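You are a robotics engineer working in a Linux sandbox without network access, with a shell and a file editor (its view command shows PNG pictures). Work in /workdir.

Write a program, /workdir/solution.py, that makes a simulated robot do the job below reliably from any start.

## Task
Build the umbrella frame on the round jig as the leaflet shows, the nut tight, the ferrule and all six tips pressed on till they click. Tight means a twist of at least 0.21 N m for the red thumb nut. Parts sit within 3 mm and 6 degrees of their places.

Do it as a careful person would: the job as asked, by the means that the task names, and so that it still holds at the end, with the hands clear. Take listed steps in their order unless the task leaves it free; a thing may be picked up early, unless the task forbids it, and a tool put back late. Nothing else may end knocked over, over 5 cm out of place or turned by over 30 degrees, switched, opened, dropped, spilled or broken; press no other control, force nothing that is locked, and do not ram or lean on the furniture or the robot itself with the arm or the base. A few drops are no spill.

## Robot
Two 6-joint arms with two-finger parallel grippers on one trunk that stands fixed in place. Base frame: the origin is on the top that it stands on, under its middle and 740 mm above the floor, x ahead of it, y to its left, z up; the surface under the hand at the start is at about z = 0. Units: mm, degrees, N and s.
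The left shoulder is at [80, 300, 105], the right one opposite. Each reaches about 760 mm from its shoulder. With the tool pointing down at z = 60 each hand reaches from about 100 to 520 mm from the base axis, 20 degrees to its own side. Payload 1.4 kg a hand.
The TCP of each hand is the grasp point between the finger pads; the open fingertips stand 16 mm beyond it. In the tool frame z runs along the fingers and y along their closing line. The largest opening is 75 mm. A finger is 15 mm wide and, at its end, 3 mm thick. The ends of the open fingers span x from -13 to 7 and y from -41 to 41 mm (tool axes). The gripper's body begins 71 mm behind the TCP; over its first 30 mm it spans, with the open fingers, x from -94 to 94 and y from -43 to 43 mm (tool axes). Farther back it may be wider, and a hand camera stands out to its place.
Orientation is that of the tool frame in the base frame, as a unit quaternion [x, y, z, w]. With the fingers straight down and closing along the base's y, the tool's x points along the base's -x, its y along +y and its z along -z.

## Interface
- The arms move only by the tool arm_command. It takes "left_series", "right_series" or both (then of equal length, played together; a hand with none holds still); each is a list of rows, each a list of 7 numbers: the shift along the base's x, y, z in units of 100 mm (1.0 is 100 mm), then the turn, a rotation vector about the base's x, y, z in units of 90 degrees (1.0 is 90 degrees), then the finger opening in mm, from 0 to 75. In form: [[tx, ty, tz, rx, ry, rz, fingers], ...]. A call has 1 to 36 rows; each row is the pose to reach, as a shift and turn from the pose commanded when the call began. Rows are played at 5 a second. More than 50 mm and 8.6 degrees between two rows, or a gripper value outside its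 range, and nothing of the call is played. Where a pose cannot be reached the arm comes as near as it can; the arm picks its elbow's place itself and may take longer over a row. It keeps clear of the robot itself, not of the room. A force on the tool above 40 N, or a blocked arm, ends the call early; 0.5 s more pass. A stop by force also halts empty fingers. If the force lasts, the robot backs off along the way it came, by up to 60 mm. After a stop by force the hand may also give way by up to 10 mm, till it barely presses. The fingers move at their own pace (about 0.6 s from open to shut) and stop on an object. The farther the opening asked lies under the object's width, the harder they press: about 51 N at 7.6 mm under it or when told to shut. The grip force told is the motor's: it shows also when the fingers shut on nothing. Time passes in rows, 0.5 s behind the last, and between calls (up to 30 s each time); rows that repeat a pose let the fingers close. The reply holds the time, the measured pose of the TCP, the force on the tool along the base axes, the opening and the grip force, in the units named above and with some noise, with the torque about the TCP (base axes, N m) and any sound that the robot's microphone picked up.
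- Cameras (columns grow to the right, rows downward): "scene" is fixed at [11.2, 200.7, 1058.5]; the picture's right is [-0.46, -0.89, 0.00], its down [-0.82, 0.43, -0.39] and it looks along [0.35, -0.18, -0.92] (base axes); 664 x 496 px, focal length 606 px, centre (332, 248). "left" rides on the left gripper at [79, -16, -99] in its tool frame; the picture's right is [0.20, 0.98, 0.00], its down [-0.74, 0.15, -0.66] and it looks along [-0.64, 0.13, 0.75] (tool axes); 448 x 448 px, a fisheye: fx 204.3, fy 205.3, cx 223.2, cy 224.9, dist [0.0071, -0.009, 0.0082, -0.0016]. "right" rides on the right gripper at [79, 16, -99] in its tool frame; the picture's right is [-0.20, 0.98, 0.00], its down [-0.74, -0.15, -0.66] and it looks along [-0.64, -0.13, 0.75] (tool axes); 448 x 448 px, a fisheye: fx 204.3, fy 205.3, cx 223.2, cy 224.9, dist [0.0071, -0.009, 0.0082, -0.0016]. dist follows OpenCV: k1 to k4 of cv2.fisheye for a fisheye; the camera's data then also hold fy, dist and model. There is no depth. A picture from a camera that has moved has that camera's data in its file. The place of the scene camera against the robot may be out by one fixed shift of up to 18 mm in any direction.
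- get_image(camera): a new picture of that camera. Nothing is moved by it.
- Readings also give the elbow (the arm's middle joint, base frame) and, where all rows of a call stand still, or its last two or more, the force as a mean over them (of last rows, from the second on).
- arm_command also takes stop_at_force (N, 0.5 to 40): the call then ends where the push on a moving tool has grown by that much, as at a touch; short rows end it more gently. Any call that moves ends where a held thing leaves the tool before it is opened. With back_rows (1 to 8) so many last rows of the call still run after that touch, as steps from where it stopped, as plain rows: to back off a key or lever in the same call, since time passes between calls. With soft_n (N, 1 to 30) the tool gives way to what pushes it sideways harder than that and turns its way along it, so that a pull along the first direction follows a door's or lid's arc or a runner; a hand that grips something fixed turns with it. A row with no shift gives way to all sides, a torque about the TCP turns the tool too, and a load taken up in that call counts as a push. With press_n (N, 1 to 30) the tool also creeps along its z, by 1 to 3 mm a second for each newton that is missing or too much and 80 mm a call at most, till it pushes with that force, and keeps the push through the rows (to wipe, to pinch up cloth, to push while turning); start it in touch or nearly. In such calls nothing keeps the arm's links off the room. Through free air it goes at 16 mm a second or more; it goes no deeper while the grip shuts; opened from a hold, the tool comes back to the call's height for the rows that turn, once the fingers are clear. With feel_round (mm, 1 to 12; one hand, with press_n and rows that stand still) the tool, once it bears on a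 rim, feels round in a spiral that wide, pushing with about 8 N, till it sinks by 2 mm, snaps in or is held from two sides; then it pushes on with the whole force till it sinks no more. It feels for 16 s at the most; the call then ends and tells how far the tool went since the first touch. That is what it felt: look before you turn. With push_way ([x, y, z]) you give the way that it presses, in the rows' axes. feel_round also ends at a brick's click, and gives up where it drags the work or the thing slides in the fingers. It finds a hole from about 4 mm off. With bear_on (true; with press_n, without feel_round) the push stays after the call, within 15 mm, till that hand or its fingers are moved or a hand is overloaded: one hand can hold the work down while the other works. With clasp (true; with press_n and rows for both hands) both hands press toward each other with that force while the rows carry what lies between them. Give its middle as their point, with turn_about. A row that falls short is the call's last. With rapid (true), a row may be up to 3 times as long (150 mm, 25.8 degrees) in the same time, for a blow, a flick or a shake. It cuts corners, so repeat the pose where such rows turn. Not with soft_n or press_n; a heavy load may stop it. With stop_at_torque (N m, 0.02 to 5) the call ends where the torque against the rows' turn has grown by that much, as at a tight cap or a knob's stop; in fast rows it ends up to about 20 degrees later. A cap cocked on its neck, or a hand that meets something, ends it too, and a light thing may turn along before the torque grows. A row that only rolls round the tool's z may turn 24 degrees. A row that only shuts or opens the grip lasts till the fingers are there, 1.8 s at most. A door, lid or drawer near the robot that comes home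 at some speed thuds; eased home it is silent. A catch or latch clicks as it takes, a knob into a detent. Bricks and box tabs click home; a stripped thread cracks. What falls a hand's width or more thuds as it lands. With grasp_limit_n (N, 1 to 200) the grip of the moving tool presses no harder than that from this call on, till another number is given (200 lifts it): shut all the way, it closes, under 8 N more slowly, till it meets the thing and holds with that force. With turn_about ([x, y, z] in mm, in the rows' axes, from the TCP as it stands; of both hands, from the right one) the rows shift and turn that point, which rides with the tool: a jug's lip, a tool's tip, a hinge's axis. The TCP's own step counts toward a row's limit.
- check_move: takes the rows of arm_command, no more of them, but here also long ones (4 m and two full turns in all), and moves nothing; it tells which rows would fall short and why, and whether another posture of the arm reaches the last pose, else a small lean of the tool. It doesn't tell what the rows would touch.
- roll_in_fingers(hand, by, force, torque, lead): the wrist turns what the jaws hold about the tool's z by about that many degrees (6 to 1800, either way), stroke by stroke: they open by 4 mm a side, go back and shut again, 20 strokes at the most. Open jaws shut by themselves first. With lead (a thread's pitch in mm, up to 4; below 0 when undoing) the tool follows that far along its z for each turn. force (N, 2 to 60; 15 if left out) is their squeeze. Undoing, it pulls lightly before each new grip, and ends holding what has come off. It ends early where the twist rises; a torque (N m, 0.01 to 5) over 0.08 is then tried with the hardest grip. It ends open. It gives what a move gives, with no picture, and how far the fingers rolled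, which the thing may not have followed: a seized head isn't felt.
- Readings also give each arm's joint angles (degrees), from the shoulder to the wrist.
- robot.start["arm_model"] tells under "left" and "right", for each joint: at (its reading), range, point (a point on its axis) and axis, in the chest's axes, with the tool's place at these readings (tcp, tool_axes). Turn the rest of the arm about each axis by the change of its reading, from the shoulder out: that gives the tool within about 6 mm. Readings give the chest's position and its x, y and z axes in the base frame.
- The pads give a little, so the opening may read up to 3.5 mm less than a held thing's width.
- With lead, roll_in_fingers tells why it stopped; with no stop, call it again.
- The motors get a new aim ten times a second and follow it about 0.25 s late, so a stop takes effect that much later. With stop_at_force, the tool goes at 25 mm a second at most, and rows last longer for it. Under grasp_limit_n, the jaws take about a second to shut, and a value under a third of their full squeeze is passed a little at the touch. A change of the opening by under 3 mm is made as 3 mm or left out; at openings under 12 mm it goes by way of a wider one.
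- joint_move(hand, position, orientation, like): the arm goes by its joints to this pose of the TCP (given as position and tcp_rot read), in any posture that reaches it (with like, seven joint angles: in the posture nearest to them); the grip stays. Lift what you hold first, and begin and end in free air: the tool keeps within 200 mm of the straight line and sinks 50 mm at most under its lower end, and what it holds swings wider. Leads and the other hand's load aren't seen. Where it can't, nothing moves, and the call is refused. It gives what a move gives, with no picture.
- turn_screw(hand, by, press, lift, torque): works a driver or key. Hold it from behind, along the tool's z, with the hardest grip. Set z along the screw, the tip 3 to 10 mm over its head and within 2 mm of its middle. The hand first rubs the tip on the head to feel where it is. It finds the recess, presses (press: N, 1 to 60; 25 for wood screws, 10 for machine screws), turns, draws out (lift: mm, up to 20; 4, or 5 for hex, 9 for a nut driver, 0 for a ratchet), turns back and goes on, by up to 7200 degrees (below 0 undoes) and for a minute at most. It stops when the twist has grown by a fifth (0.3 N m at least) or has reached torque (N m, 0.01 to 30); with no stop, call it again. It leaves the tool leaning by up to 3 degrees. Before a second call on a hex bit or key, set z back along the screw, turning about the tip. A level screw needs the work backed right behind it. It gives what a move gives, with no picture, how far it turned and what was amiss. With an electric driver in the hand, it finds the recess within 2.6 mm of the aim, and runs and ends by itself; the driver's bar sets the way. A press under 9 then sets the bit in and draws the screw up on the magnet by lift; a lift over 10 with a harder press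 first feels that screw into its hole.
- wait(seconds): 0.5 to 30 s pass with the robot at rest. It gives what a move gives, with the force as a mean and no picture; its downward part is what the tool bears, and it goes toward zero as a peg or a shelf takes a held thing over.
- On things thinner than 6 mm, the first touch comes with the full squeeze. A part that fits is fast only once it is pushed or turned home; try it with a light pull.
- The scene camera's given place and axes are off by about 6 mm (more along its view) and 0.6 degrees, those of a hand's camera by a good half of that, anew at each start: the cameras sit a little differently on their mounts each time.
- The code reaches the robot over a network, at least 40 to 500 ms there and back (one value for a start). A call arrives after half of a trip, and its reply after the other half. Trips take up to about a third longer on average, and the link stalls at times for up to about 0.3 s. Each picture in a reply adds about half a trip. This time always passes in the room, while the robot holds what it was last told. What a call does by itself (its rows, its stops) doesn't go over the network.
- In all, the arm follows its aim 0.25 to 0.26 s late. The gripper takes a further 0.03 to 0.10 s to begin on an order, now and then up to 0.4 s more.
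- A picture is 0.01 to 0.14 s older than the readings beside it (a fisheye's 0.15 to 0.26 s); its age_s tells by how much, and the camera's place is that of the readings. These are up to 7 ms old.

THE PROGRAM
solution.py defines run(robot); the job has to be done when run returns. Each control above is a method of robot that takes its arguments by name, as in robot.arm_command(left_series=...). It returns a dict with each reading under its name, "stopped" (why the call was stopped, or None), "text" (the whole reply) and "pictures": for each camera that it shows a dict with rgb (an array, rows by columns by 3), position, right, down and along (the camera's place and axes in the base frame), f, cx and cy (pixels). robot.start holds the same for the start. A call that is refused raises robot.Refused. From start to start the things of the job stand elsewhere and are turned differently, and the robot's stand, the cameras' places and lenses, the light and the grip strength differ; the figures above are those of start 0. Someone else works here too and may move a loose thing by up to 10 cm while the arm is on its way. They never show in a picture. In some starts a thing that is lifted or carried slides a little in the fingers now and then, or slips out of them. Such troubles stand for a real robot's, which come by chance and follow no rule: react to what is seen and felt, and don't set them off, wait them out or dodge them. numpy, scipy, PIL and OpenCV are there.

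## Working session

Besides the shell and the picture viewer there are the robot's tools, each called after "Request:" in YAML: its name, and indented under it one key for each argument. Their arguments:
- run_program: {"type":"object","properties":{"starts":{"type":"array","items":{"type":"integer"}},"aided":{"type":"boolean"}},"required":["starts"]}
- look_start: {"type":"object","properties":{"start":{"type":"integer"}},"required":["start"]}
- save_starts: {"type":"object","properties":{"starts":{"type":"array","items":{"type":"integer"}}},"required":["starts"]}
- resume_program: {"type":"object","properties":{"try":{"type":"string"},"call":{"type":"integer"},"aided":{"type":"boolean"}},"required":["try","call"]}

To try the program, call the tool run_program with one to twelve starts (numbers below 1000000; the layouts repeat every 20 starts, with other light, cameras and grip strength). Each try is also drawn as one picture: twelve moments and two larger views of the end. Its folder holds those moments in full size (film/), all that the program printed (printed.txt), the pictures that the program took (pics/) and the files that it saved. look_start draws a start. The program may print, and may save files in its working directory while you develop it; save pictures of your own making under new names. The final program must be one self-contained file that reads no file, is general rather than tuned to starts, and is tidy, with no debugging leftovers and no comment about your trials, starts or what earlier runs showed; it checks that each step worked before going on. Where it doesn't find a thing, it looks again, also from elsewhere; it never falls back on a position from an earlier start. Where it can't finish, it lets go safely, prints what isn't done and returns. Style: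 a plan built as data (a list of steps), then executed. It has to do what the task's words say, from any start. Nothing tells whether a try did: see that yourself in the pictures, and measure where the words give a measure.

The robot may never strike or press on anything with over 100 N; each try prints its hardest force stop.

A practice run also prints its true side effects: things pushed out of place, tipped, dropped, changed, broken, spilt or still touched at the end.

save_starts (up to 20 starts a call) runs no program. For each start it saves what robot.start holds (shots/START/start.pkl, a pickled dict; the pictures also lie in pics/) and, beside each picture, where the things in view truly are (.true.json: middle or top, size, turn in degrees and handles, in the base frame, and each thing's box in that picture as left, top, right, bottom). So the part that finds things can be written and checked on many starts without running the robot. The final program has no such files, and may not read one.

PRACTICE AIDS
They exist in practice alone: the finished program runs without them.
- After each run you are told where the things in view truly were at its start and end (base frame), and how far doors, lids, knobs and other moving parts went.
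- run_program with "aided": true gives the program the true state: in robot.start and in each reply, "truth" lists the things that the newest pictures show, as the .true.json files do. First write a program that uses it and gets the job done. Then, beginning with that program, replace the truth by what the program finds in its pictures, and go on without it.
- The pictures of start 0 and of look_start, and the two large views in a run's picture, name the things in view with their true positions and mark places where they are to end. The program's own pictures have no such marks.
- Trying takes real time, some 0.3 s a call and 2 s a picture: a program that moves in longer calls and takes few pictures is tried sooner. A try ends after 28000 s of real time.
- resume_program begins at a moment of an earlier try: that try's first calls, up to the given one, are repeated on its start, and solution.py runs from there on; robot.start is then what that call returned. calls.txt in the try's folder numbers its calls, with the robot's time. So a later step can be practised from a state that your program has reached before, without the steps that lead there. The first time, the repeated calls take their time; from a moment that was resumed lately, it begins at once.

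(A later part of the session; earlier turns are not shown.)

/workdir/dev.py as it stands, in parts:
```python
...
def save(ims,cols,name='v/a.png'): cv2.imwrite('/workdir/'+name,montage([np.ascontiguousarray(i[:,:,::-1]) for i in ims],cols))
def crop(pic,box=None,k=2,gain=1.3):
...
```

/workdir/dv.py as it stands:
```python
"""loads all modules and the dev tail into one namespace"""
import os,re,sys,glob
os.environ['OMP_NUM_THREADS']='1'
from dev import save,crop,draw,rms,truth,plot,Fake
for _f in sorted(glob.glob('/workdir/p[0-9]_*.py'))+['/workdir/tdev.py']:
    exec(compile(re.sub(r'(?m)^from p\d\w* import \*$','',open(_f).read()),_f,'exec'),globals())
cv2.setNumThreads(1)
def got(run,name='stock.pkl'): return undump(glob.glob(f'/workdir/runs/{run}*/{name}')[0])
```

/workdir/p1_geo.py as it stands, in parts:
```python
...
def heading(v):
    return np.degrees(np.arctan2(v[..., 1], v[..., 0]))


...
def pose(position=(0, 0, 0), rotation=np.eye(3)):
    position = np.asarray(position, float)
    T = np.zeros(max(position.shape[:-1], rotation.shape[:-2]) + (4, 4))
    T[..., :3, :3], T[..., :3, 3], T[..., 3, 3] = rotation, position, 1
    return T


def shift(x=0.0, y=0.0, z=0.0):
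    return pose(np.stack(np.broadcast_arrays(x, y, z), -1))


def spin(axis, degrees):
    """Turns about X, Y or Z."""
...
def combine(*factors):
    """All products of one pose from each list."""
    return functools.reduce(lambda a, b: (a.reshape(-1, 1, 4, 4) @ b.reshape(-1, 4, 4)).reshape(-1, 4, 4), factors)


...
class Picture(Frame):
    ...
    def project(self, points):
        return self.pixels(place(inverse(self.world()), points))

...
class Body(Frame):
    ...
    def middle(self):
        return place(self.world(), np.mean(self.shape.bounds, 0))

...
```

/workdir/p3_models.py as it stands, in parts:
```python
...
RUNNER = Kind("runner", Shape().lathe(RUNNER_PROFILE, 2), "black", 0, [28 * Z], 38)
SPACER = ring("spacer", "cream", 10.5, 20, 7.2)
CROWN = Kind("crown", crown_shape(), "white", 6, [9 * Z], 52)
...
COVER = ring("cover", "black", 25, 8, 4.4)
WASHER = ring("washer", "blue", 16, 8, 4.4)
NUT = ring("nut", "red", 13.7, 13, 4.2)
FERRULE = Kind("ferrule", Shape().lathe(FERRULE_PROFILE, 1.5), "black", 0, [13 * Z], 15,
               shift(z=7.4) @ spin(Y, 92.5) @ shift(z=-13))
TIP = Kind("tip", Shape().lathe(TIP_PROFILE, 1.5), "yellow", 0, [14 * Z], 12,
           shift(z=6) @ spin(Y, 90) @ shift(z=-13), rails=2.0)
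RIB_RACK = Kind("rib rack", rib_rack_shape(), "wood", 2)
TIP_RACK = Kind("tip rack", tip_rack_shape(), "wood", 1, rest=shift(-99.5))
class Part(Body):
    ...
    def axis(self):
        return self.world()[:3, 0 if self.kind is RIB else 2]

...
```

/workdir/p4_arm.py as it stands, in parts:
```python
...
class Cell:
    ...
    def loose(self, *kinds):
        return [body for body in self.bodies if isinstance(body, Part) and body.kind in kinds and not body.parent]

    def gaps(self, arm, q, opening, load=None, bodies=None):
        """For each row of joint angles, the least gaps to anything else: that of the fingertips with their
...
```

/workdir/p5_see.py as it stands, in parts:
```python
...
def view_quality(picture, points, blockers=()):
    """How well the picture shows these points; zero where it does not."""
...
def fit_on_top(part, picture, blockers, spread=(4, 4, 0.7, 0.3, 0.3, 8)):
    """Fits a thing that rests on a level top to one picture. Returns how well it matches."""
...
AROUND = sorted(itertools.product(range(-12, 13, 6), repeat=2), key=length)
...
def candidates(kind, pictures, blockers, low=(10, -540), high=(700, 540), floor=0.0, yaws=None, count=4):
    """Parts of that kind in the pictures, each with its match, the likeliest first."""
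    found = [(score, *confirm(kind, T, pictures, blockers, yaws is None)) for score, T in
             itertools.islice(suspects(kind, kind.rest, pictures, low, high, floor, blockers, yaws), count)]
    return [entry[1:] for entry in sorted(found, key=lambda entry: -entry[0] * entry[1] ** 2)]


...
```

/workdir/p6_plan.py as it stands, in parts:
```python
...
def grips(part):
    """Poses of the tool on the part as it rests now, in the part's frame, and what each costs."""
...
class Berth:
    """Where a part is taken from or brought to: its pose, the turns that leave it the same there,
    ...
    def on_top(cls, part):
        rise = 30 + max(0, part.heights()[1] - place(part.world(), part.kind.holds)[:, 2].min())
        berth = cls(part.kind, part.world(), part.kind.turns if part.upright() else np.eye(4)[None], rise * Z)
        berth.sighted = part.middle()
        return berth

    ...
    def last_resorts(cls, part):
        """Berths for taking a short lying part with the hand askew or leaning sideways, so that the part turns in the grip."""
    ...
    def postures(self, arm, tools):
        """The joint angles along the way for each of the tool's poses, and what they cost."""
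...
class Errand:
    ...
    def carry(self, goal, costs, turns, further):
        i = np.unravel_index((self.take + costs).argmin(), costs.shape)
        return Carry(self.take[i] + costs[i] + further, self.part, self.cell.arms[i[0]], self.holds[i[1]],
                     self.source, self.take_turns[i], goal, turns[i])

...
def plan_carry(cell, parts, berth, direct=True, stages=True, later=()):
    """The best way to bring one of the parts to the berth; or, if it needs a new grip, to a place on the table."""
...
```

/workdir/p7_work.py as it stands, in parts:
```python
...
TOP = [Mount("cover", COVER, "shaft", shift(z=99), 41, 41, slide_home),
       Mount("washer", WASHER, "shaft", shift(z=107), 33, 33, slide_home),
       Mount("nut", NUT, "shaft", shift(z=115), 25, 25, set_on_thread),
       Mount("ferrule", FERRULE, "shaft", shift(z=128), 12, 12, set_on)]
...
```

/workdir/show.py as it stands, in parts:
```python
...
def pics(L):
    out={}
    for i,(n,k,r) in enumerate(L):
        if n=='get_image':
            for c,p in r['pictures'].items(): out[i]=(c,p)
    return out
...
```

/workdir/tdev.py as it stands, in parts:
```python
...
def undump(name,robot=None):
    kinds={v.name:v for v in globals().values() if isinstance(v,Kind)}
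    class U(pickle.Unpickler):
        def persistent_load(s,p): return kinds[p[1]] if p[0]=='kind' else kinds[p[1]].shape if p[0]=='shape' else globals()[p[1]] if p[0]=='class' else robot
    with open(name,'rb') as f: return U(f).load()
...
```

```bash
cd /workdir && cat > q57.py <<'E'
from dv import *
import time
d=got('061_start159','fail515.pkl'); cell=d['cell']
P={p.call:p for p in got('061_start159','pics.pkl')}
f=cell.loose(FERRULE)[0]; cell.bodies.remove(f)
g=candidates(FERRULE,[P[515]],cell.bodies,low=(-70,-540))[0][1]; cell.bodies.append(g)
step=TOP[3]; berth=step.berth(cell.placed['shaft'])
t=time.time(); c=plan_carry(cell,[g],berth); print(time.time()-t,c.cost,c.arm.name,c.source.rough,c.berth is berth)
holds,costs=grips(g); bodies=[b for b in cell.bodies if b is not g]
for berth in [Berth.on_top(g),*Berth.last_resorts(g)]:
  for arm in cell.arms:
    tools=combine(berth.pose,berth.turns,holds)
    q,cost=berth.postures(arm,tools); ok=np.isfinite(cost); print(arm.name,ok.sum(),len(ok))
    if ok.any():
        qq=q[:,ok]
        G=cell.gaps(arm,qq.reshape(-1,6),berth.width+12,bodies=[*bodies,Part(g.kind,g.pose)]).reshape(2,len(q),-1).min(1)
        for k in np.argsort(-G[1])[:4]: print('   ',G[:,k].round(1),qq[0,k].round(),tools[ok][k][:3,2].round(2),tools[ok][k][:3,0].round(2))
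# best view quality in the first look round
for run in sorted(glob.glob('runs/061_*')):
    c=undump(run+'/lookround.pkl')['cell']; P=[p for p in undump(run+'/pics.pkl') if p.call<=undump(run+'/lookround.pkl')['calls']]
    print(run,[round(max(view_quality(p,b.middle()[None],[o for o in c.bodies if o is not b])[0] for p in P),2) for b in c.loose(WASHER,NUT,CROWN,SPACER,COVER,RUNNER,FERRULE,RIB_RACK,TIP_RACK)])
E
python3 q57.py; grep -n "SETBACK" runs/061_start149/say.txt runs/061_start151/say.txt
```

```text
2.2775113582611084 9.513376955791427 left False False
left 19 40
    [4.6 9.5] [94. 40. 76. 68. 85. 48.] [-0.07  0.07 -0.99] [-0.69  0.71  0.1 ]
    [4.5 1.6] [96. 35. 82. 63. 90. 50.] [ 0. -0. -1.] [-0.7   0.72 -0.  ]
    [ 4.7 -1.4] [92. 45. 70. 74. 81. 45.] [-0.15  0.15 -0.98] [-0.68  0.7   0.21]
    [ 4.7 -6. ] [98. 32. 87. 58. 94. 52.] [ 0.07 -0.07 -0.99] [-0.69  0.71 -0.1 ]
right 14 40
    [  0.4 -12.9] [101. -23. 149.  28.  74. -29.] [-0.35  0.36 -0.87] [ 0.6  -0.62 -0.5 ]
    [ -2.9 -17.1] [104. -18. 144.  33.  78. -28.] [-0.28  0.29 -0.91] [ 0.64 -0.65 -0.41]
    [  3.2 -17.5] [ 98. -28. 154.  24.  69. -30.] [-0.41  0.42 -0.81] [ 0.56 -0.58 -0.59]
    [ -5.5 -19.9] [107. -13. 139.  37.  81. -26.] [-0.22  0.22 -0.95] [ 0.66 -0.68 -0.31]
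left 469 1000
    [3.9 9.8] [87. 40. 80. 66. 71. 49.] [-0.33  0.07 -0.94] [-0.75  0.59  0.31]
    [2.5 9.6] [83. 44. 79. 69. 60. 52.] [-0.5   0.11 -0.86] [-0.75  0.44  0.5 ]
    [4.6 9.5] [94. 40. 76. 68. 85. 48.] [-0.07  0.07 -0.99] [-0.69  0.71  0.1 ]
    [3.8 9.5] [99. 42. 71. 73. 95. 43.] [ 0.12  0.08 -0.99] [-0.56  0.83 -0.  ]
right 408 1000
    [ 2.3 11.1] [116. -23. 148.  31.  91. -41.] [-0.16  0.37 -0.91] [ 0.89 -0.34 -0.3 ]
    [2.2 9.8] [120. -17. 144.  34.  96. -37.] [-0.07  0.33 -0.94] [ 0.91 -0.37 -0.2 ]
    [2.6 8.8] [112. -28. 152.  28.  85. -44.] [-0.26  0.4  -0.88] [ 0.87 -0.3  -0.39]
    [2.1 8.7] [122. -11. 140.  38. 100. -34.] [ 0.02  0.29 -0.96] [ 0.91 -0.41 -0.1 ]
left 353 720
    [4.6 5.3] [94. 40. 76. 68. 85. 48.] [-0.07  0.07 -0.99] [-0.69  0.71  0.1 ]
    [4.2 5. ] [86. 45. 73. 74. 69. 58.] [-0.37  0.18 -0.91] [-0.82  0.4   0.41]
    [4.7 4.1] [91. 41. 75. 71. 80. 54.] [-0.17  0.12 -0.98] [-0.79  0.57  0.21]
    [3.3 3.3] [80. 50. 74. 77. 52. 57.] [-0.64  0.18 -0.74] [-0.72  0.2   0.67]
right 383 720
    [ 4.7 20. ] [137.   0. 137.  48. 113. -76.] [ 0.34  0.23 -0.91] [0.76 0.51 0.41]
    [ 4.7 20. ] [138.  -6. 142.  44. 114. -86.] [ 0.29  0.28 -0.91] [0.65 0.64 0.41]
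    [ 5.1 20. ] [121. -34. 159.  19. 114.  30.] [ 0.07  0.67 -0.74] [-0.07 -0.74 -0.67]
    [ 4.7 19.8] [138. -12. 147.  41. 114. -97.] [ 0.24  0.33 -0.91] [0.53 0.74 0.41]
runs/061_start143 [np.float64(0.38), np.float64(0.35), np.float64(0.18), np.float64(0.67), np.float64(0.45), np.float64(0.52), np.float64(0.57), np.float64(0.37), np.float64(0.49)]
runs/061_start144 [np.float64(0.33), np.float64(0.55), np.float64(0.23), np.float64(0.55), np.float64(0.46), np.float64(0.45), np.float64(0.54), np.float64(0.7), np.float64(0.46)]
runs/061_start145 [np.float64(0.31), np.float64(0.53), np.float64(0.32), np.float64(0.38), np.float64(0.25), np.float64(0.61), np.float64(0.46), np.float64(0.45), np.float64(0.74)]
runs/061_start146 [np.float64(0.31), np.float64(0.58), np.float64(0.38), np.float64(0.48), np.float64(0.69), np.float64(0.68), np.float64(0.43), np.float64(0.32), np.float64(0.62)]
runs/061_start147 [np.float64(0.47), np.float64(0.5), np.float64(0.53), np.float64(0.62), np.float64(0.53), np.float64(0.8), np.float64(0.31), np.float64(0.15), np.float64(0.64)]
runs/061_start148 [np.float64(0.5), np.float64(0.56), np.float64(0.15), np.float64(0.59), np.float64(0.41), np.float64(0.37), np.float64(0.29), np.float64(0.55), np.float64(0.79)]
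runs/061_start149 [np.float64(0.95), np.float64(0.51), np.float64(0.56), np.float64(0.35), np.float64(0.31), np.float64(0.36), np.float64(0.36), np.float64(0.76), np.float64(0.66)]
runs/061_start150 [np.float64(0.33), np.float64(0.22), np.float64(0.41), np.float64(0.51), np.float64(0.6), np.float64(0.29), np.float64(0.51), np.float64(0.39), np.float64(0.33)]
runs/061_start151 [np.float64(0.34), np.float64(0.27), np.float64(0.48), np.float64(0.61), np.float64(0.34), np.float64(0.48), np.float64(0.53), np.float64(0.55), np.float64(0.61)]
runs/061_start152 [np.float64(0.5), np.float64(0.64), np.float64(0.43), np.float64(0.32), np.float64(0.37), np.float64(0.61), np.float64(0.21), np.float64(0.67), np.float64(0.5)]
runs/061_start159 [np.float64(0.35), np.float64(0.54), np.float64(0.35), np.float64(0.47), np.float64(0.54), np.float64(0.59), np.float64(0.72), np.float64(0.49), np.float64(0.55)]
runs/061_start161 [np.float64(0.51), np.float64(0.38), np.float64(0.29), np.float64(0.36), np.float64(0.56), np.float64(0.6), np.float64(0.52), np.float64(0.6), np.float64(0.55)]
runs/061_start149/say.txt:117:SETBACK rib 6 280 the rib is not where it was seen
runs/061_start149/say.txt:260:SETBACK tip 3 626 the left arm was stopped: stopped in row 21 (left hand): the held thing left the tool; the commanded pose is now the measured one
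runs/061_start149/say.txt:296:SETBACK tip 5 713 no grip serves for the tip 5
runs/061_start149/say.txt:320:SETBACK tip 6 782 the tip is not where it was seen
runs/061_start149/say.txt:361:SETBACK tip 6 896 the tip does not go on
runs/061_start149/say.txt:404:SETBACK tip 6 1017 the tip does not go on
runs/061_start149/say.txt:407:SETBACK tip 6 1034 the tip is not where it was seen
runs/061_start151/say.txt:351:SETBACK tip 5 790 the right arm cannot reach along its way
runs/061_start151/say.txt:354:SETBACK tip 5 815 the tip is not where it was seen
```

```bash
cd /workdir && sed -n 255,440p runs/061_start149/say.txt | cut -c1-190 | sed 's/  */ /g'
```

```text
 after 615 0.96 50 [ 0.1 -0.3 0.3 -0.3 -0.3 0. ]
DONE tip 2 616 1237.3
take tip left 618 match 1 [ 0.5 -0.1 -0.4 -1.2 0. -0. ]
 low 0.5
 miss [ 0.2 -0.3 0.5] width 10.1 F [1.2, 0.6, 0.4]
SETBACK tip 3 626 the left arm was stopped: stopped in row 21 (left hand): the held thing left the tool; the commanded pose is now the measured one
take tip left 633 match 1 [ 0.4 -0.1 -0.2 -1.6 0. -0. ]
 low -0.4
 miss [ 0.4 0.1 -0.5] width 10.1 F [0.5, 0.6, 0.5]
 set down [ 0.4 -0.7 0.3 -0.1 -0.1 -0.2] [0.1, -0.1, 1.5]
take tip right 648 match 1 [0.4 0.4 4.4 0.2 0. 0. ]
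 low 0.3
 miss [-0.3 -0.1 0.2] width 10.3 F [-0.2, -0.6, 0.4]
 witness 80 1.07 -> 0.55 12 [ 37. -35. 148. 24. 75. 65.] [-88. 121. 72.]
 first tilt 28 [ 47. -1. 116. 57. 62. 75.]
 watch 661 100 97 0 88 0 81 0 0 85 93 [ 3.7 2.4 15.9 -0.4 -0.1 -1. ] inhand [-0.4 -0. -1.9 0.2] 
 watch 664 91 96 83 91 0 78 0 0 85 93 [-1.8 -0.5 4.5 0.6 1. 0.1] inhand [ 0.2 -0.1 -2.2 -0.6] 
 enter [-0.4 1.8 -5.3 -0.3 -0.3 0.1] [-3.1, 0.8, -1.6] ['snap']
 watch 669 100 100 59 92 0 87 0 0 81 92 [ 0.6 0.2 -5.7 0.6 0.1 1.9] inhand [ 0.2 0. -1.9 -1.4] 
 4.0 670 2.7 1.6 0.1 [-0. -1. 0. -2. 3. 1.] F 4.9 0.8 [] 
 6.0 671 4.7 2.7 0.4 [-1. -1. 0. -2. 4. 0.] F 6.1 0.4 [] 
 8.0 672 6.4 2.9 0.5 [-2. -1. 0. -3. 6. 0.] F 9.6 0.4 [] 
 10.0 673 11.1 3.9 1.0 [-2. -0. 0. -4. 7. 0.] F 10.5 0.5 ['snap'] 
 register 677 28 0.60 -> 0.68 [ 1. 1.2 0.4 0.3 -0.4 -0.2]
 after 677 0.98 48 [-0. 1.1 -0.8 -0.6 0.1 -0. ]
DONE tip 3 678 1362.3
take tip left 681 match 1 [ 0.3 -0.5 0.4 0.6 0. 0. ]
 low 0.6
 miss [-0.7 0.2 0.8] width 10.1 F [-1.3, 1.2, 0.9]
 witness 80 0.94 -> 0.27 3 [ 23. -1. 110. 74. 99. -3.] [-14. -77. 109.]
 first tilt 46 [ 84. 15. 106. 14. 95. -71.]
 watch 694 100 100 81 89 0 83 0 0 97 89 [ 6. -0.4 17.8 -0.8 0.1 0. ] inhand [ 0.7 0. -1.8 -0.4] 
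 watch 697 99 97 83 90 0 83 0 0 96 90 [-0.9 0.6 3.9 0. 0.3 0.1] inhand [ 0.4 0.1 -1.2 -0.2] 
 enter [ 0.1 0.6 -3.6 0.3 -0.4 -0. ] [-0.3, -1.4, 0.7] ['snap']
 watch 704 96 100 88 83 0 83 0 0 96 90 [ 0.2 0.1 -2.2 0.7 -0.8 -0.4] inhand [ 0.3 0.1 -1. -0.2] 
 4.0 705 1.0 0.6 0.4 [-1. 0. -0. 2. 4. 0.] F 4.8 0.6 [] 
 6.0 706 4.7 0.8 0.5 [-2. 0. -0. 3. 6. 0.] F 6.2 1.0 [] 
 8.0 707 7.2 0.4 0.6 [-3. 0. 0. 3. 8. 0.] F 8.6 2.3 [] 
 10.0 708 12.2 0.7 1.3 [-3. 0. 0. 4. 9. 0.] F 9.9 1.7 ['snap'] 
 after 712 0.80 57 [-0.3 -0.5 1.2 0.4 -0.4 0. ]
DONE tip 4 713 1429.5
SETBACK tip 5 713 no grip serves for the tip 5
take tip left 725 match 1 [ 0.2 -4. -0.9 -0.4 -0. 0. ]
 low 0.6
 miss [0.6 0.1 0.2] width 10.1 F [0.6, -0.6, 0.9]
 set down [ 0. 0. -0.7 -0.1 -0. -0.1] [-0.8, 2.1, 2.0]
take tip right 741 match 1 [-0. 0.1 4.2 0.7 0. -0. ]
 low -1.6
 low 0.4
 miss [-0.1 -0.3 0.4] width 10.3 F [-0.1, -0.1, -0.3]
 witness 9 1.05 -> 0.66 2 [44. 38. 45. 63. 85. -9.] [ 14. 275. 115.]
 first tilt 34 [ 32. -14. 129. 50. 120. -58.]
 watch 755 92 81 95 100 0 91 0 0 92 88 [ 4.4 2.9 16.4 -1.1 0.2 -0.7] inhand [ 0.5 0.2 -1.3 -0.6] 
 watch 758 100 100 100 87 0 89 0 0 89 92 [-1. 0.3 3.3 0.8 0.1 -0.2] inhand [ 0.3 0.1 -1.2 -0.7] 
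 enter [ 0. -3.6 -2. 0.4 -1.5 -0.4] [-1.4, -2.1, -1.1] ['snap']
 watch 762 92 97 82 78 0 93 0 0 95 89 [ 1. -1. 0.1 -0.5 -1.4 -0.4] inhand [ 0.3 0.1 -1. -0.2] 
 watch 766 100 98 97 98 0 92 0 0 92 89 [ 1.1 -1.2 2. 0.7 -0.2 -0.6] inhand [-0. 0.1 -0.8 -0.1] 
 enter [-0.1 -1.1 -5.1 0.4 -0.9 -0. ] [0.1, -2.8, 0.1] ['snap']
 watch 770 100 96 60 96 0 97 0 0 90 92 [ 3.3 -2.5 -4.6 0.7 0.5 0.2] inhand [ 0.1 0.1 -1. -0.5] 
 4.0 771 1.8 1.0 0.1 [ 0. -0. -0. -3. -3. -1.] F 4.7 1.8 [] 
 6.0 772 4.1 1.0 0.5 [ 1. -0. -1. -5. -4. -0.] F 5.3 1.1 [] 
 8.0 773 6.1 1.8 0.6 [ 1. 0. -1. -6. -5. -0.] F 8.7 0.5 [] 
 10.0 774 10.8 1.0 0.8 [ 1. -0. -1. -7. -6. -0.] F 9.9 3.5 ['snap'] 
 after 778 0.98 54 [-0.3 0.1 -1.4 -0.1 -0.2 -0. ]
DONE tip 5 779 1555.3
SETBACK tip 6 782 the tip is not where it was seen
take tip right 797 match 1 [ 0.7 -0.7 2.8 1.5 0. 0. ]
 low -3.2
 low 0.8
 miss [0.7 0.1 0.6] width 10.1 F [0.8, 0.6, 0.9]
 witness 80 0.93 -> 0.37 37 [ 40. 35. 55. 65. 50. -92.] [ 24. 198. 90.]
 first tilt 48 [ 1. 8. 114. 17. 65. 47.]
 SLID [ 1.3 0.5 -1.8 -0. 9.2 0.3] 0.70 0.83
 watch 814 78 79 78 88 0 94 0 0 86 94 [ 1.7 0.2 13.9 -6.8 6.2 -0.1] inhand [-0.3 0.1 0.2 -1.2] 
 SLID [-0.7 0.1 -1.8 0. -7.2 0.1] 0.79 0.85
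 watch 817 79 91 73 91 0 88 0 0 90 93 [-0.3 0.3 4. 4.7 -4.8 -0.3] inhand [ 0.3 -0. -0.2 -0.8] 
 enter [-4.4 -0.8 1.8 6.4 -6.4 -0.3] [3.1, -2.4, 0.2] ['snap']
 watch 820 76 77 82 94 0 93 0 0 89 94 [-0.3 0.3 4.9 6.6 -5.5 -1.1] inhand [-0.3 -0. 0.2 -1.5] 
 watch 823 73 88 90 87 0 90 0 0 90 94 [-3.2 -1.5 3.7 0.4 -0.5 -0.1] inhand [-0. -0.1 0.4 -1. ] 
 watch 826 75 90 71 83 0 86 0 0 87 94 [-0.8 -0.3 4. -0.4 -0. 0.7] inhand [-0.1 -0. 0.2 -0.5] 
 enter [-3.7 -1.3 2.2 1.7 -1.9 0.3] [3.0, -0.7, 1.2] ['snap']
 watch 832 76 80 85 90 0 96 0 0 92 94 [-0.1 -0.1 4.6 1.6 -1. -0.9] inhand [-0.5 -0. 0.6 -1. ] 
 watch 836 71 74 86 87 0 89 0 0 90 95 [-4.7 -0.8 3.8 1.1 -2.1 0.8] inhand [-0.3 -0.1 0.6 -1.6] 
 watch 839 78 82 72 90 0 90 0 0 89 93 [ 1.4 0.2 4. -0.2 0.2 0.3] inhand [ 0. -0. 0.2 -1.3] 
 enter [-3. -0.3 2.8 1.5 -2. 0.2] [3.7, -1.2, 0.5] ['snap']
 watch 846 74 81 87 88 0 86 0 0 92 95 [ 0.7 0.1 4.4 0.8 0.1 -1.3] inhand [-0.5 -0. 0.6 -0.5] 
 watch 849 78 77 83 89 0 93 0 0 95 93 [-1.5 0.4 4.3 0.7 -1.7 1. ] inhand [-0.3 -0.1 0.6 -1.3] 
 enter [-4.1 0.4 3.1 1.2 -2.2 0.4] [3.9, -1.7, -0.2] ['snap']
 watch 855 74 85 83 87 0 87 0 0 95 94 [-1.2 0.4 3.4 0.8 -0.8 -0.3] inhand [ 0.6 -0.1 0.3 -0.9] 
 watch 858 73 80 78 87 0 89 0 0 93 95 [-2.3 0.6 4.1 0.1 -1.4 1.1] inhand [-0.1 -0. 0.3 -1.1] 
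 watch 861 75 81 71 88 0 90 0 0 95 95 [-0.8 0.8 3.9 -0.3 -0. 0.7] inhand [-0.1 -0. 0.4 -0.5] 
 watch 865 72 92 70 91 0 88 0 0 93 95 [ 1.1 0.6 4.3 0.4 -0.6 0.3] inhand [-0.3 -0.1 0.5 -1.2] 
 enter [-3.4 0.6 3.1 1.9 -2.8 0.6] [4.2, -1.6, -0.3] ['snap']
 watch 868 80 74 83 60 0 72 0 0 90 94 [-2.1 -1.9 1.8 2.3 -1.9 -1.1] inhand [-0.6 0.1 0.4 -0.4] 
 watch 871 81 88 88 89 0 91 0 0 88 94 [-0.3 0.2 3.7 -0.3 0.7 0.4] inhand [ 0.4 -0. 0.1 -0.5] 
 enter [-3.1 0.4 2.3 1.1 -1.4 0.5] [3.7, -1.5, 1.0] ['snap']
 watch 874 79 83 85 60 0 48 0 0 89 93 [-3.5 -2.1 1.1 2.3 -1.7 0. ] inhand [-0.2 -0. 0.2 -0.6] 
 watch 877 66 83 80 90 0 89 0 0 90 94 [-1.1 0.1 3.4 0.1 -0.7 0.3] inhand [ 0.6 -0.1 0.1 -0.7] 
 enter [-3.1 0.3 2.3 1. -1.8 -0.1] [3.0, -1.3, 0.3] ['snap']
 watch 883 80 81 79 89 0 91 0 0 88 93 [ 0.1 1.4 4.4 0.6 -0.4 0.2] inhand [-0.1 -0. 0.2 -0.7] 
 watch 886 72 74 75 89 0 89 0 0 95 94 [-5.6 3.8 0.1 -2.6 -1.4 0.7] inhand [ 0. -0. -0. 0.2] 
 watch 889 93 84 72 85 0 95 0 0 95 94 [ 3.2 2.8 2.9 -1. 0.7 0.8] inhand [ 0.2 -0. -0.1 -1.1] 
 SLID [-0.7 0.1 0.3 0. 3.3 0.1] 0.80 0.87
 watch 892 85 87 76 80 0 89 0 0 98 95 [-2.2 -3.3 4.6 -0.3 -0.1 -0.2] inhand [ 0.5 -0. 0.1 -2.5] 
 enter [-4.5 -1.4 3. 1.8 -2.1 0.4] [3.6, -2.9, -0.7] ['snap']
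 watch 896 75 90 69 84 0 91 0 0 93 94 [ 0.2 -1.9 4.3 2.6 -0.6 -0.2] inhand [ 1. -0.1 0.1 -3.1] 
SETBACK tip 6 896 the tip does not go on
 SLID [ 2.2 0.1 -2.7 0. -0.2 0.1] 0.63 0.72
 set down [-2.5 0.3 -0.5 -0. -0. -0.1] [0.5, 0.8, 3.3]
take tip right 913 match 1 [ 0.1 -0.6 3.7 -1.2 0. -0. ]
 low 0.8
 miss [0.3 0.4 0.7] width 9.9 F [-0.4, -0.8, 0.2]
 witness 31 0.93 -> 0.54 14 [ 26. 41. 40. 48. 45. -54.] [ 83. 268. 120.]
 first tilt 25 [ 19. 26. 75. 64. 109. 48.]
 SLID [-1.3 0.3 -0.7 -0.1 -4.1 0.1] 0.76 0.82
 watch 924 83 80 93 86 0 97 0 0 81 97 [-0.3 -4. 14.9 1. -4.8 0.5] inhand [-0.1 0.1 -0.1 0.7] 
 watch 927 82 81 90 88 0 83 0 0 92 98 [-0.2 -0.6 5.4 0.2 1.8 0.5] inhand [-0.7 0.2 -0.4 2.6] 
 enter [-2.6 1.5 3.8 1.1 -1.1 1.2] [4.0, -1.2, 1.1] ['snap']
 SLID [ 1.3 0.2 -1.5 -0.1 0.8 0. ] 0.73 0.79
 watch 930 77 80 92 88 0 76 0 0 89 96 [-0.4 -0.5 4.8 1.8 -1.2 1.7] inhand [-1. 0. 0.7 1. ] 
 watch 933 77 66 94 87 0 78 0 0 88 97 [-1.9 0.2 5.2 0.7 0.4 0. ] inhand [-1.6 0. 0.8 2.2] 
 enter [-2.7 1.2 3.2 0.9 -2.5 0.9] [4.3, -1.1, 1.5] ['snap']
 watch 937 76 82 95 91 0 95 0 0 91 96 [-0.5 1.2 4.1 1.1 -3.9 1.1] inhand [-0.3 0.1 0.3 0.5] 
 watch 942 83 81 92 86 0 66 0 0 91 99 [-3.1 2.8 3.2 -0.6 -1.1 -0.1] inhand [-0.2 0.1 -0.2 0.6] 
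 watch 946 82 83 92 90 0 68 0 0 86 95 [ 1.1 5. 2.5 -2.9 1.2 -0. ] inhand [-0.4 0.1 -0.1 1.1] 
 watch 949 73 83 91 89 0 64 0 0 85 97 [ 0.2 -0.1 5.2 0.3 1.4 0.1] inhand [-1.7 0.1 0.8 2. ] 
 enter [-2.2 0.3 3.3 1.2 -1.1 0.6] [4.0, -1.1, 1.1] ['snap']
 watch 952 90 81 89 85 0 82 0 0 90 99 [ 0.2 -0.2 4.3 1.5 -2.6 0.4] inhand [-0.6 0.1 0.3 0.1] 
 watch 957 76 90 90 90 0 80 0 0 88 95 [-3.1 -0.5 4.2 0.4 -2.6 -0.5] inhand [-0.3 0. 0.4 -1.2] 
 watch 963 77 84 93 88 0 97 0 0 91 97 [-0.2 -6.8 0.4 3. 3.7 -0.5] inhand [-0.4 0.2 -0.4 1.9] 
 watch 966 82 79 93 87 0 97 0 0 85 99 [ 0.3 0.9 4.9 -0.3 -0.5 0.5] inhand [-0.5 0. 0.1 0.9] 
 enter [-2.1 -0.4 1.8 1. -1.7 0.4] [4.0, 0.3, 1.3] ['snap']
 watch 972 82 87 92 87 0 90 0 0 89 98 [-0.5 0.2 3.7 0.8 -1.4 0.6] inhand [-0.2 0.1 -0.2 0.9] 
 watch 975 82 80 93 88 0 52 0 0 89 97 [-1.5 -0.2 3.4 -0.2 -0.5 -0.1] inhand [-0.1 0.1 -0.3 1.1] 
 watch 978 84 79 95 89 0 97 0 0 87 95 [1.6 0.6 4.2 0.2 1.5 0.2] inhand [-1. 0.1 -0. 2.4] 
 enter [-0.8 1.3 2. 0.8 -1.7 0.4] [3.5, -0.9, 0.8] ['snap']
 watch 985 82 78 96 90 0 95 0 0 89 96 [ 1.6 2.5 4.3 0.5 -1.6 0.5] inhand [-0.9 0.1 0.3 2. ] 
 watch 988 79 86 94 82 0 66 0 0 90 96 [-3.6 1.3 3.4 -1.2 -2.7 -0.3] inhand [-0.4 0. 0.4 0.2] 
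 watch 991 78 88 92 91 0 83 0 0 88 95 [-0.8 -0.3 4.5 -0.2 0.4 -0. ] inhand [-0.9 -0. 0.5 0.5] 
 enter [-3.1 0.5 2.9 0.8 -1.7 0.2] [5.1, -1.2, 0.4] ['snap']
 watch 994 82 83 94 92 0 91 0 0 89 96 [-0.7 -0.3 5.2 1.4 -1.3 0.6] inhand [-1. 0.1 0.7 0.5] 
 watch 1000 78 82 93 84 0 90 0 0 89 94 [-0.4 0.9 4.5 0.3 -0.7 -0.1] inhand [-0.6 0.1 0.1 1. ] 
 enter [-0.9 1.1 2.9 1.1 -2.7 0.2] [5.5, -1.3, 0.9] ['snap']
 watch 1003 79 84 93 83 0 100 0 0 90 95 [-0.8 0.8 4.3 1.4 -2.1 0.4] inhand [-0.7 0.1 0.1 1.6] 
 watch 1007 79 75 95 84 0 95 0 0 89 95 [ 1.2 0.9 4.4 -0.5 -0.5 -0.1] inhand [-0.7 0.1 0.3 1. ] 
 watch 1010 85 81 90 89 0 95 0 0 86 97 [ 0.9 0.8 4.4 -1. 1.8 -0.2] inhand [-1. 0.1 0.1 2.1] 
 watch 1013 78 83 87 82 0 91 0 0 88 95 [ 0.9 0.8 4.1 -1.1 -0.9 -0.1] inhand [-0.8 0. 0.3 1.1] 
 enter [-1.2 1.6 2.2 0.9 -2.1 0.8] [3.7, -1.3, 0.3] ['snap']
 watch 1017 80 66 96 84 0 95 0 0 94 95 [ 1.1 0.7 5.3 1.5 -2.2 1.3] inhand [-1.6 -0. 1.4 0.4] 
SETBACK tip 6 1017 the tip does not go on
 SLID [-2.3 -0.1 1.7 -0. 4.8 -0.1] 0.64 0.77
 set down [-0. 0.1 0.5 0. -0.2 0. ] [0.0, -0.2, 0.3]
SETBACK tip 6 1034 the tip is not where it was seen
take tip left 1047 match 1 [ 0.1 1.4 0.4 0.5 -0. -0. ]
 low 0.5
 miss [-0.1 0.4 0.5] width 10.1 F [-0.2, -0.4, 0.9]
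 set down [ 0.4 -0.3 -1. 0.2 0. 0.1] [0.1, 0.0, 0.8]
take tip right 1062 match 1 [ 0.3 3.3 1.7 0.4 -0. -0. ]
 low -1.6
 low 1.9
 miss [-0.4 -0.2 1.9] width 10.1 F [0.4, 0.0, 0.9]
 witness 80 0.92 -> 0.31 12 [33. 41. 61. 41. 74. 82.] [-42. 82. 127.]
 first tilt 73 [-10. 22. 115. 3. 24. 44.]
 watch 1075 87 98 98 100 0 0 0 0 88 94 [ 0.1 -3. 12.3 -0.8 -1.4 -0.8] inhand [1.4 0.5 0.1 1. ] 
 watch 1079 93 97 96 97 0 0 0 0 89 91 [0.8 0.7 4. 0.4 0.3 0.3] inhand [1.2 0.5 0.7 0.8] 
 enter [-0.6 -0.7 -4. 0.7 -1.1 -0.2] [3.0, -2.0, -1.0] ['snap']
 watch 1083 80 94 90 92 78 0 0 0 89 92 [-0.1 -0.1 -4.1 0.7 -1.4 -0.4] inhand [ 2.1 0.6 -0.5 0. ] 
 4.0 1084 0.6 0.4 0.6 [ 1. 0. -0. 4. -3. -1.] F 4.3 0.5 [] 
 6.0 1085 3.1 0.4 0.3 [ 1. 0. 0. 4. -4. -1.] F 5.4 0.6 [] 
 8.0 1086 4.8 0.7 0.5 [ 2. 0. 1. 5. -6. -1.] F 7.5 0.6 [] 
 10.0 1087 6.4 1.2 0.5 [ 2. 0. 2. 6. -7. -0.] F 14.0 1.3 [] 
 12.0 1088 10.7 2.8 1.2 [ 2. 0. 2. 6. -8. -0.] F 10.8 0.7 ['snap'] 
 after 1092 0.94 55 [-0.2 -0. 0.1 -0.1 -0.1 -0. ]
DONE tip 6 1093 2120.3
 swings 1095 [-0.5, -2.7, -1.8, -2.1, None, -5.1]
 swings 1097 [-0.9, None, None, None, -2.1, -4.9]
 swings 1107 [-0.1, None, -1.5, -2.3, -3.3, 0.1]
 swings 1121 [None, -1.4, -0.9, -3.0, 0.5, 1.3]
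 swings 1130 [-0.1, -1.6, None, -0.5, 0.6, 1.5]
DONE ribs straight 1130 2196.2
```

```bash
cd /workdir && cat > q58.py <<'E'
from dv import *
run='061_start149'
P={p.call:p for p in got(run,'pics.pkl')}
print([c for c in P if 620<c<640 or 713<c<727 or 778<c<816 or 896<c<926 or 1017<c<1064])
for n in ('fail626','fail713','fail782','fail896','fail1017','fail1034'):
    c=got(run,n+'.pkl')['cell']; print(n,[(b.middle().round(),round(heading(b.axis()))) for b in c.loose(TIP)], [a.carry and (a.carry.berth.pose[:3,3].round(),round(heading(a.carry.berth.pose[:,2]))) for a in c.arms if a.load])
E
python3 q58.py; grep -n "^TIP\|^FERRULE\|def tip_shape" -A6 p3_models.py | head -60
```

```text
[629, 631, 633, 715, 717, 719, 721, 723, 725, 782, 784, 786, 788, 790, 792, 794, 797, 813, 814, 900, 908, 910, 913, 923, 924, 1021, 1029, 1031, 1034, 1037, 1039, 1041, 1043, 1045, 1047, 1055, 1062]
fail626 [(array([456., 156.,  16.]), -2), (array([456., 124.,  16.]), 2), (array([455., 190.,  16.]), -1)] [(array([441., 222.,  16.]), 1)]
fail713 [(array([456., 156.,  16.]), -2), (array([456., 162.,  16.]), -1)] []
fail782 [(array([455., 156.,  16.]), 0)] []
fail896 [] [(array([272., 124.,   7.]), 61)]
fail1017 [] [(array([274., 127.,   7.]), 62)]
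fail1034 [(array([280., 138.,   7.]), 62)] []
81:FERRULE_PROFILE = [(4.4, 0), (7.9, 0), (7.5, 11), (6.55, 23), (4, 27.6), (0, 27.6)]
82:TIP_PROFILE = [(2.5, 0), (6, 0), (6, 20.5), (5.3, 23), (3.6, 25.1), (1, 26), (0, 26)]
83-
84-SHAFT = Kind("shaft", shaft_shape(), "steel", 6, [70 * Z, 85 * Z], 12)
85-RUNNER = Kind("runner", Shape().lathe(RUNNER_PROFILE, 2), "black", 0, [28 * Z], 38)
86-SPACER = ring("spacer", "cream", 10.5, 20, 7.2)
87-CROWN = Kind("crown", crown_shape(), "white", 6, [9 * Z], 52)
88-RIB = Kind("rib", rib_shape(), "black", 1, [32 * X, 48 * X, 64 * X], 6, shift(-66.5, 0, 4))
--
92:FERRULE = Kind("ferrule", Shape().lathe(FERRULE_PROFILE, 1.5), "black", 0, [13 * Z], 15,
93-               shift(z=7.4) @ spin(Y, 92.5) @ shift(z=-13))
94:TIP = Kind("tip", Shape().lathe(TIP_PROFILE, 1.5), "yellow", 0, [14 * Z], 12,
95-           shift(z=6) @ spin(Y, 90) @ shift(z=-13), rails=2.0)
96-RIB_RACK = Kind("rib rack", rib_rack_shape(), "wood", 2)
97:TIP_RACK = Kind("tip rack", tip_rack_shape(), "wood", 1, rest=shift(-99.5))
98-
99-
100-class Part(Body):
101-    def __init__(self, kind, pose, parent=None):
102-        super().__init__(kind.shape, pose, parent)
103-        self.kind = kind
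```

```bash
cd /workdir && cat > q58.py <<'E'
from dv import *
from PIL import Image
run='061_start149'
P={p.call:p for p in got(run,'pics.pkl')}
c=got(run,'fail1034.pkl')['cell']; t=c.loose(TIP)[0]; bodies=[b for b in c.bodies if b is not t]
W=Image.new('RGB',(1500,900)); k=0
for call,xy in [(x,(272,124)) for x in (629,631,784,786,788,790,792,794,797)]+[(x,(274,127)) for x in (908,910,913)]+[(1029,(277,132)),(1045,(277,132)),(1047,(277,132))]:
    p=P[call]; T=pose(np.r_[xy,t.middle()[2]]-t.middle())@t.pose; m=Part(TIP,T).middle()
    qv=view_quality(p,m[None],bodies)[0]; out=[]
    for turn in (0,180):
        g=Part(TIP,pose(m)@spin(Z,turn)@pose(-m)@T); best=[]
        for off in AROUND[:9]:
            g=Part(TIP,shift(*off)@pose(m)@spin(Z,turn)@pose(-m)@T); mm=fit_on_top(g,p,bodies); best.append((round(mm,2),g.middle()[:2].round().tolist(),round(heading(g.axis()))))
        out.append((best[0][0],max(best)))
    print(call,'%.2f'%qv,out)
    u,v=p.project(m).astype(int); W.paste(Image.fromarray(p.rgb).crop((u-37,v-37,u+38,v+38)).resize((300,300),Image.BICUBIC),(300*(k%5),300*(k//5))); k+=1
W.save('v/a.png')
E
rm -f v/a.png; python3 q58.py
```

```text
629 0.54 [(0.39, (0.68, [273.0, 132.0], 64)), (0.42, (0.92, [273.0, 132.0], -121))]
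631 0.50 [(0.41, (0.6, [273.0, 133.0], 64)), (0.73, (0.76, [273.0, 131.0], -120))]
784 0.33 [(0.58, (0.88, [272.0, 132.0], 54)), (0.68, (0.79, [270.0, 131.0], -116))]
786 0.00 [(0.0, (0.0, [278.0, 130.0], 62)), (0.0, (0.0, [278.0, 130.0], -118))]
788 0.15 [(0.55, (0.83, [276.0, 134.0], 64)), (0.79, (0.83, [275.0, 131.0], -118))]
790 0.14 [(0.58, (0.91, [274.0, 133.0], 61)), (0.88, (0.88, [272.0, 130.0], -119))]
792 0.09 [(0.92, (0.94, [275.0, 134.0], 62)), (0.88, (0.88, [273.0, 130.0], -119))]
794 0.20 [(0.61, (0.96, [274.0, 132.0], 61)), (0.61, (0.84, [273.0, 130.0], -120))]
797 0.92 [(0.44, (0.73, [277.0, 134.0], 60)), (0.52, (0.91, [276.0, 132.0], -123))]
908 0.51 [(0.6, (0.88, [277.0, 137.0], 63)), (0.9, (0.9, [276.0, 135.0], -118))]
910 0.53 [(0.41, (0.71, [276.0, 135.0], 62)), (0.58, (0.78, [275.0, 134.0], -124))]
913 0.76 [(0.29, (0.59, [280.0, 137.0], 65)), (0.42, (0.78, [279.0, 136.0], -120))]
1029 0.50 [(0.58, (0.78, [276.0, 137.0], 66)), (0.85, (0.88, [276.0, 135.0], -118))]
1045 0.33 [(0.15, (0.15, [277.0, 130.0], 63)), (0.15, (0.15, [278.0, 131.0], -120))]
1047 1.19 [(0.11, (0.19, [283.0, 140.0], 61)), (0.13, (0.17, [269.0, 133.0], -120))]
```

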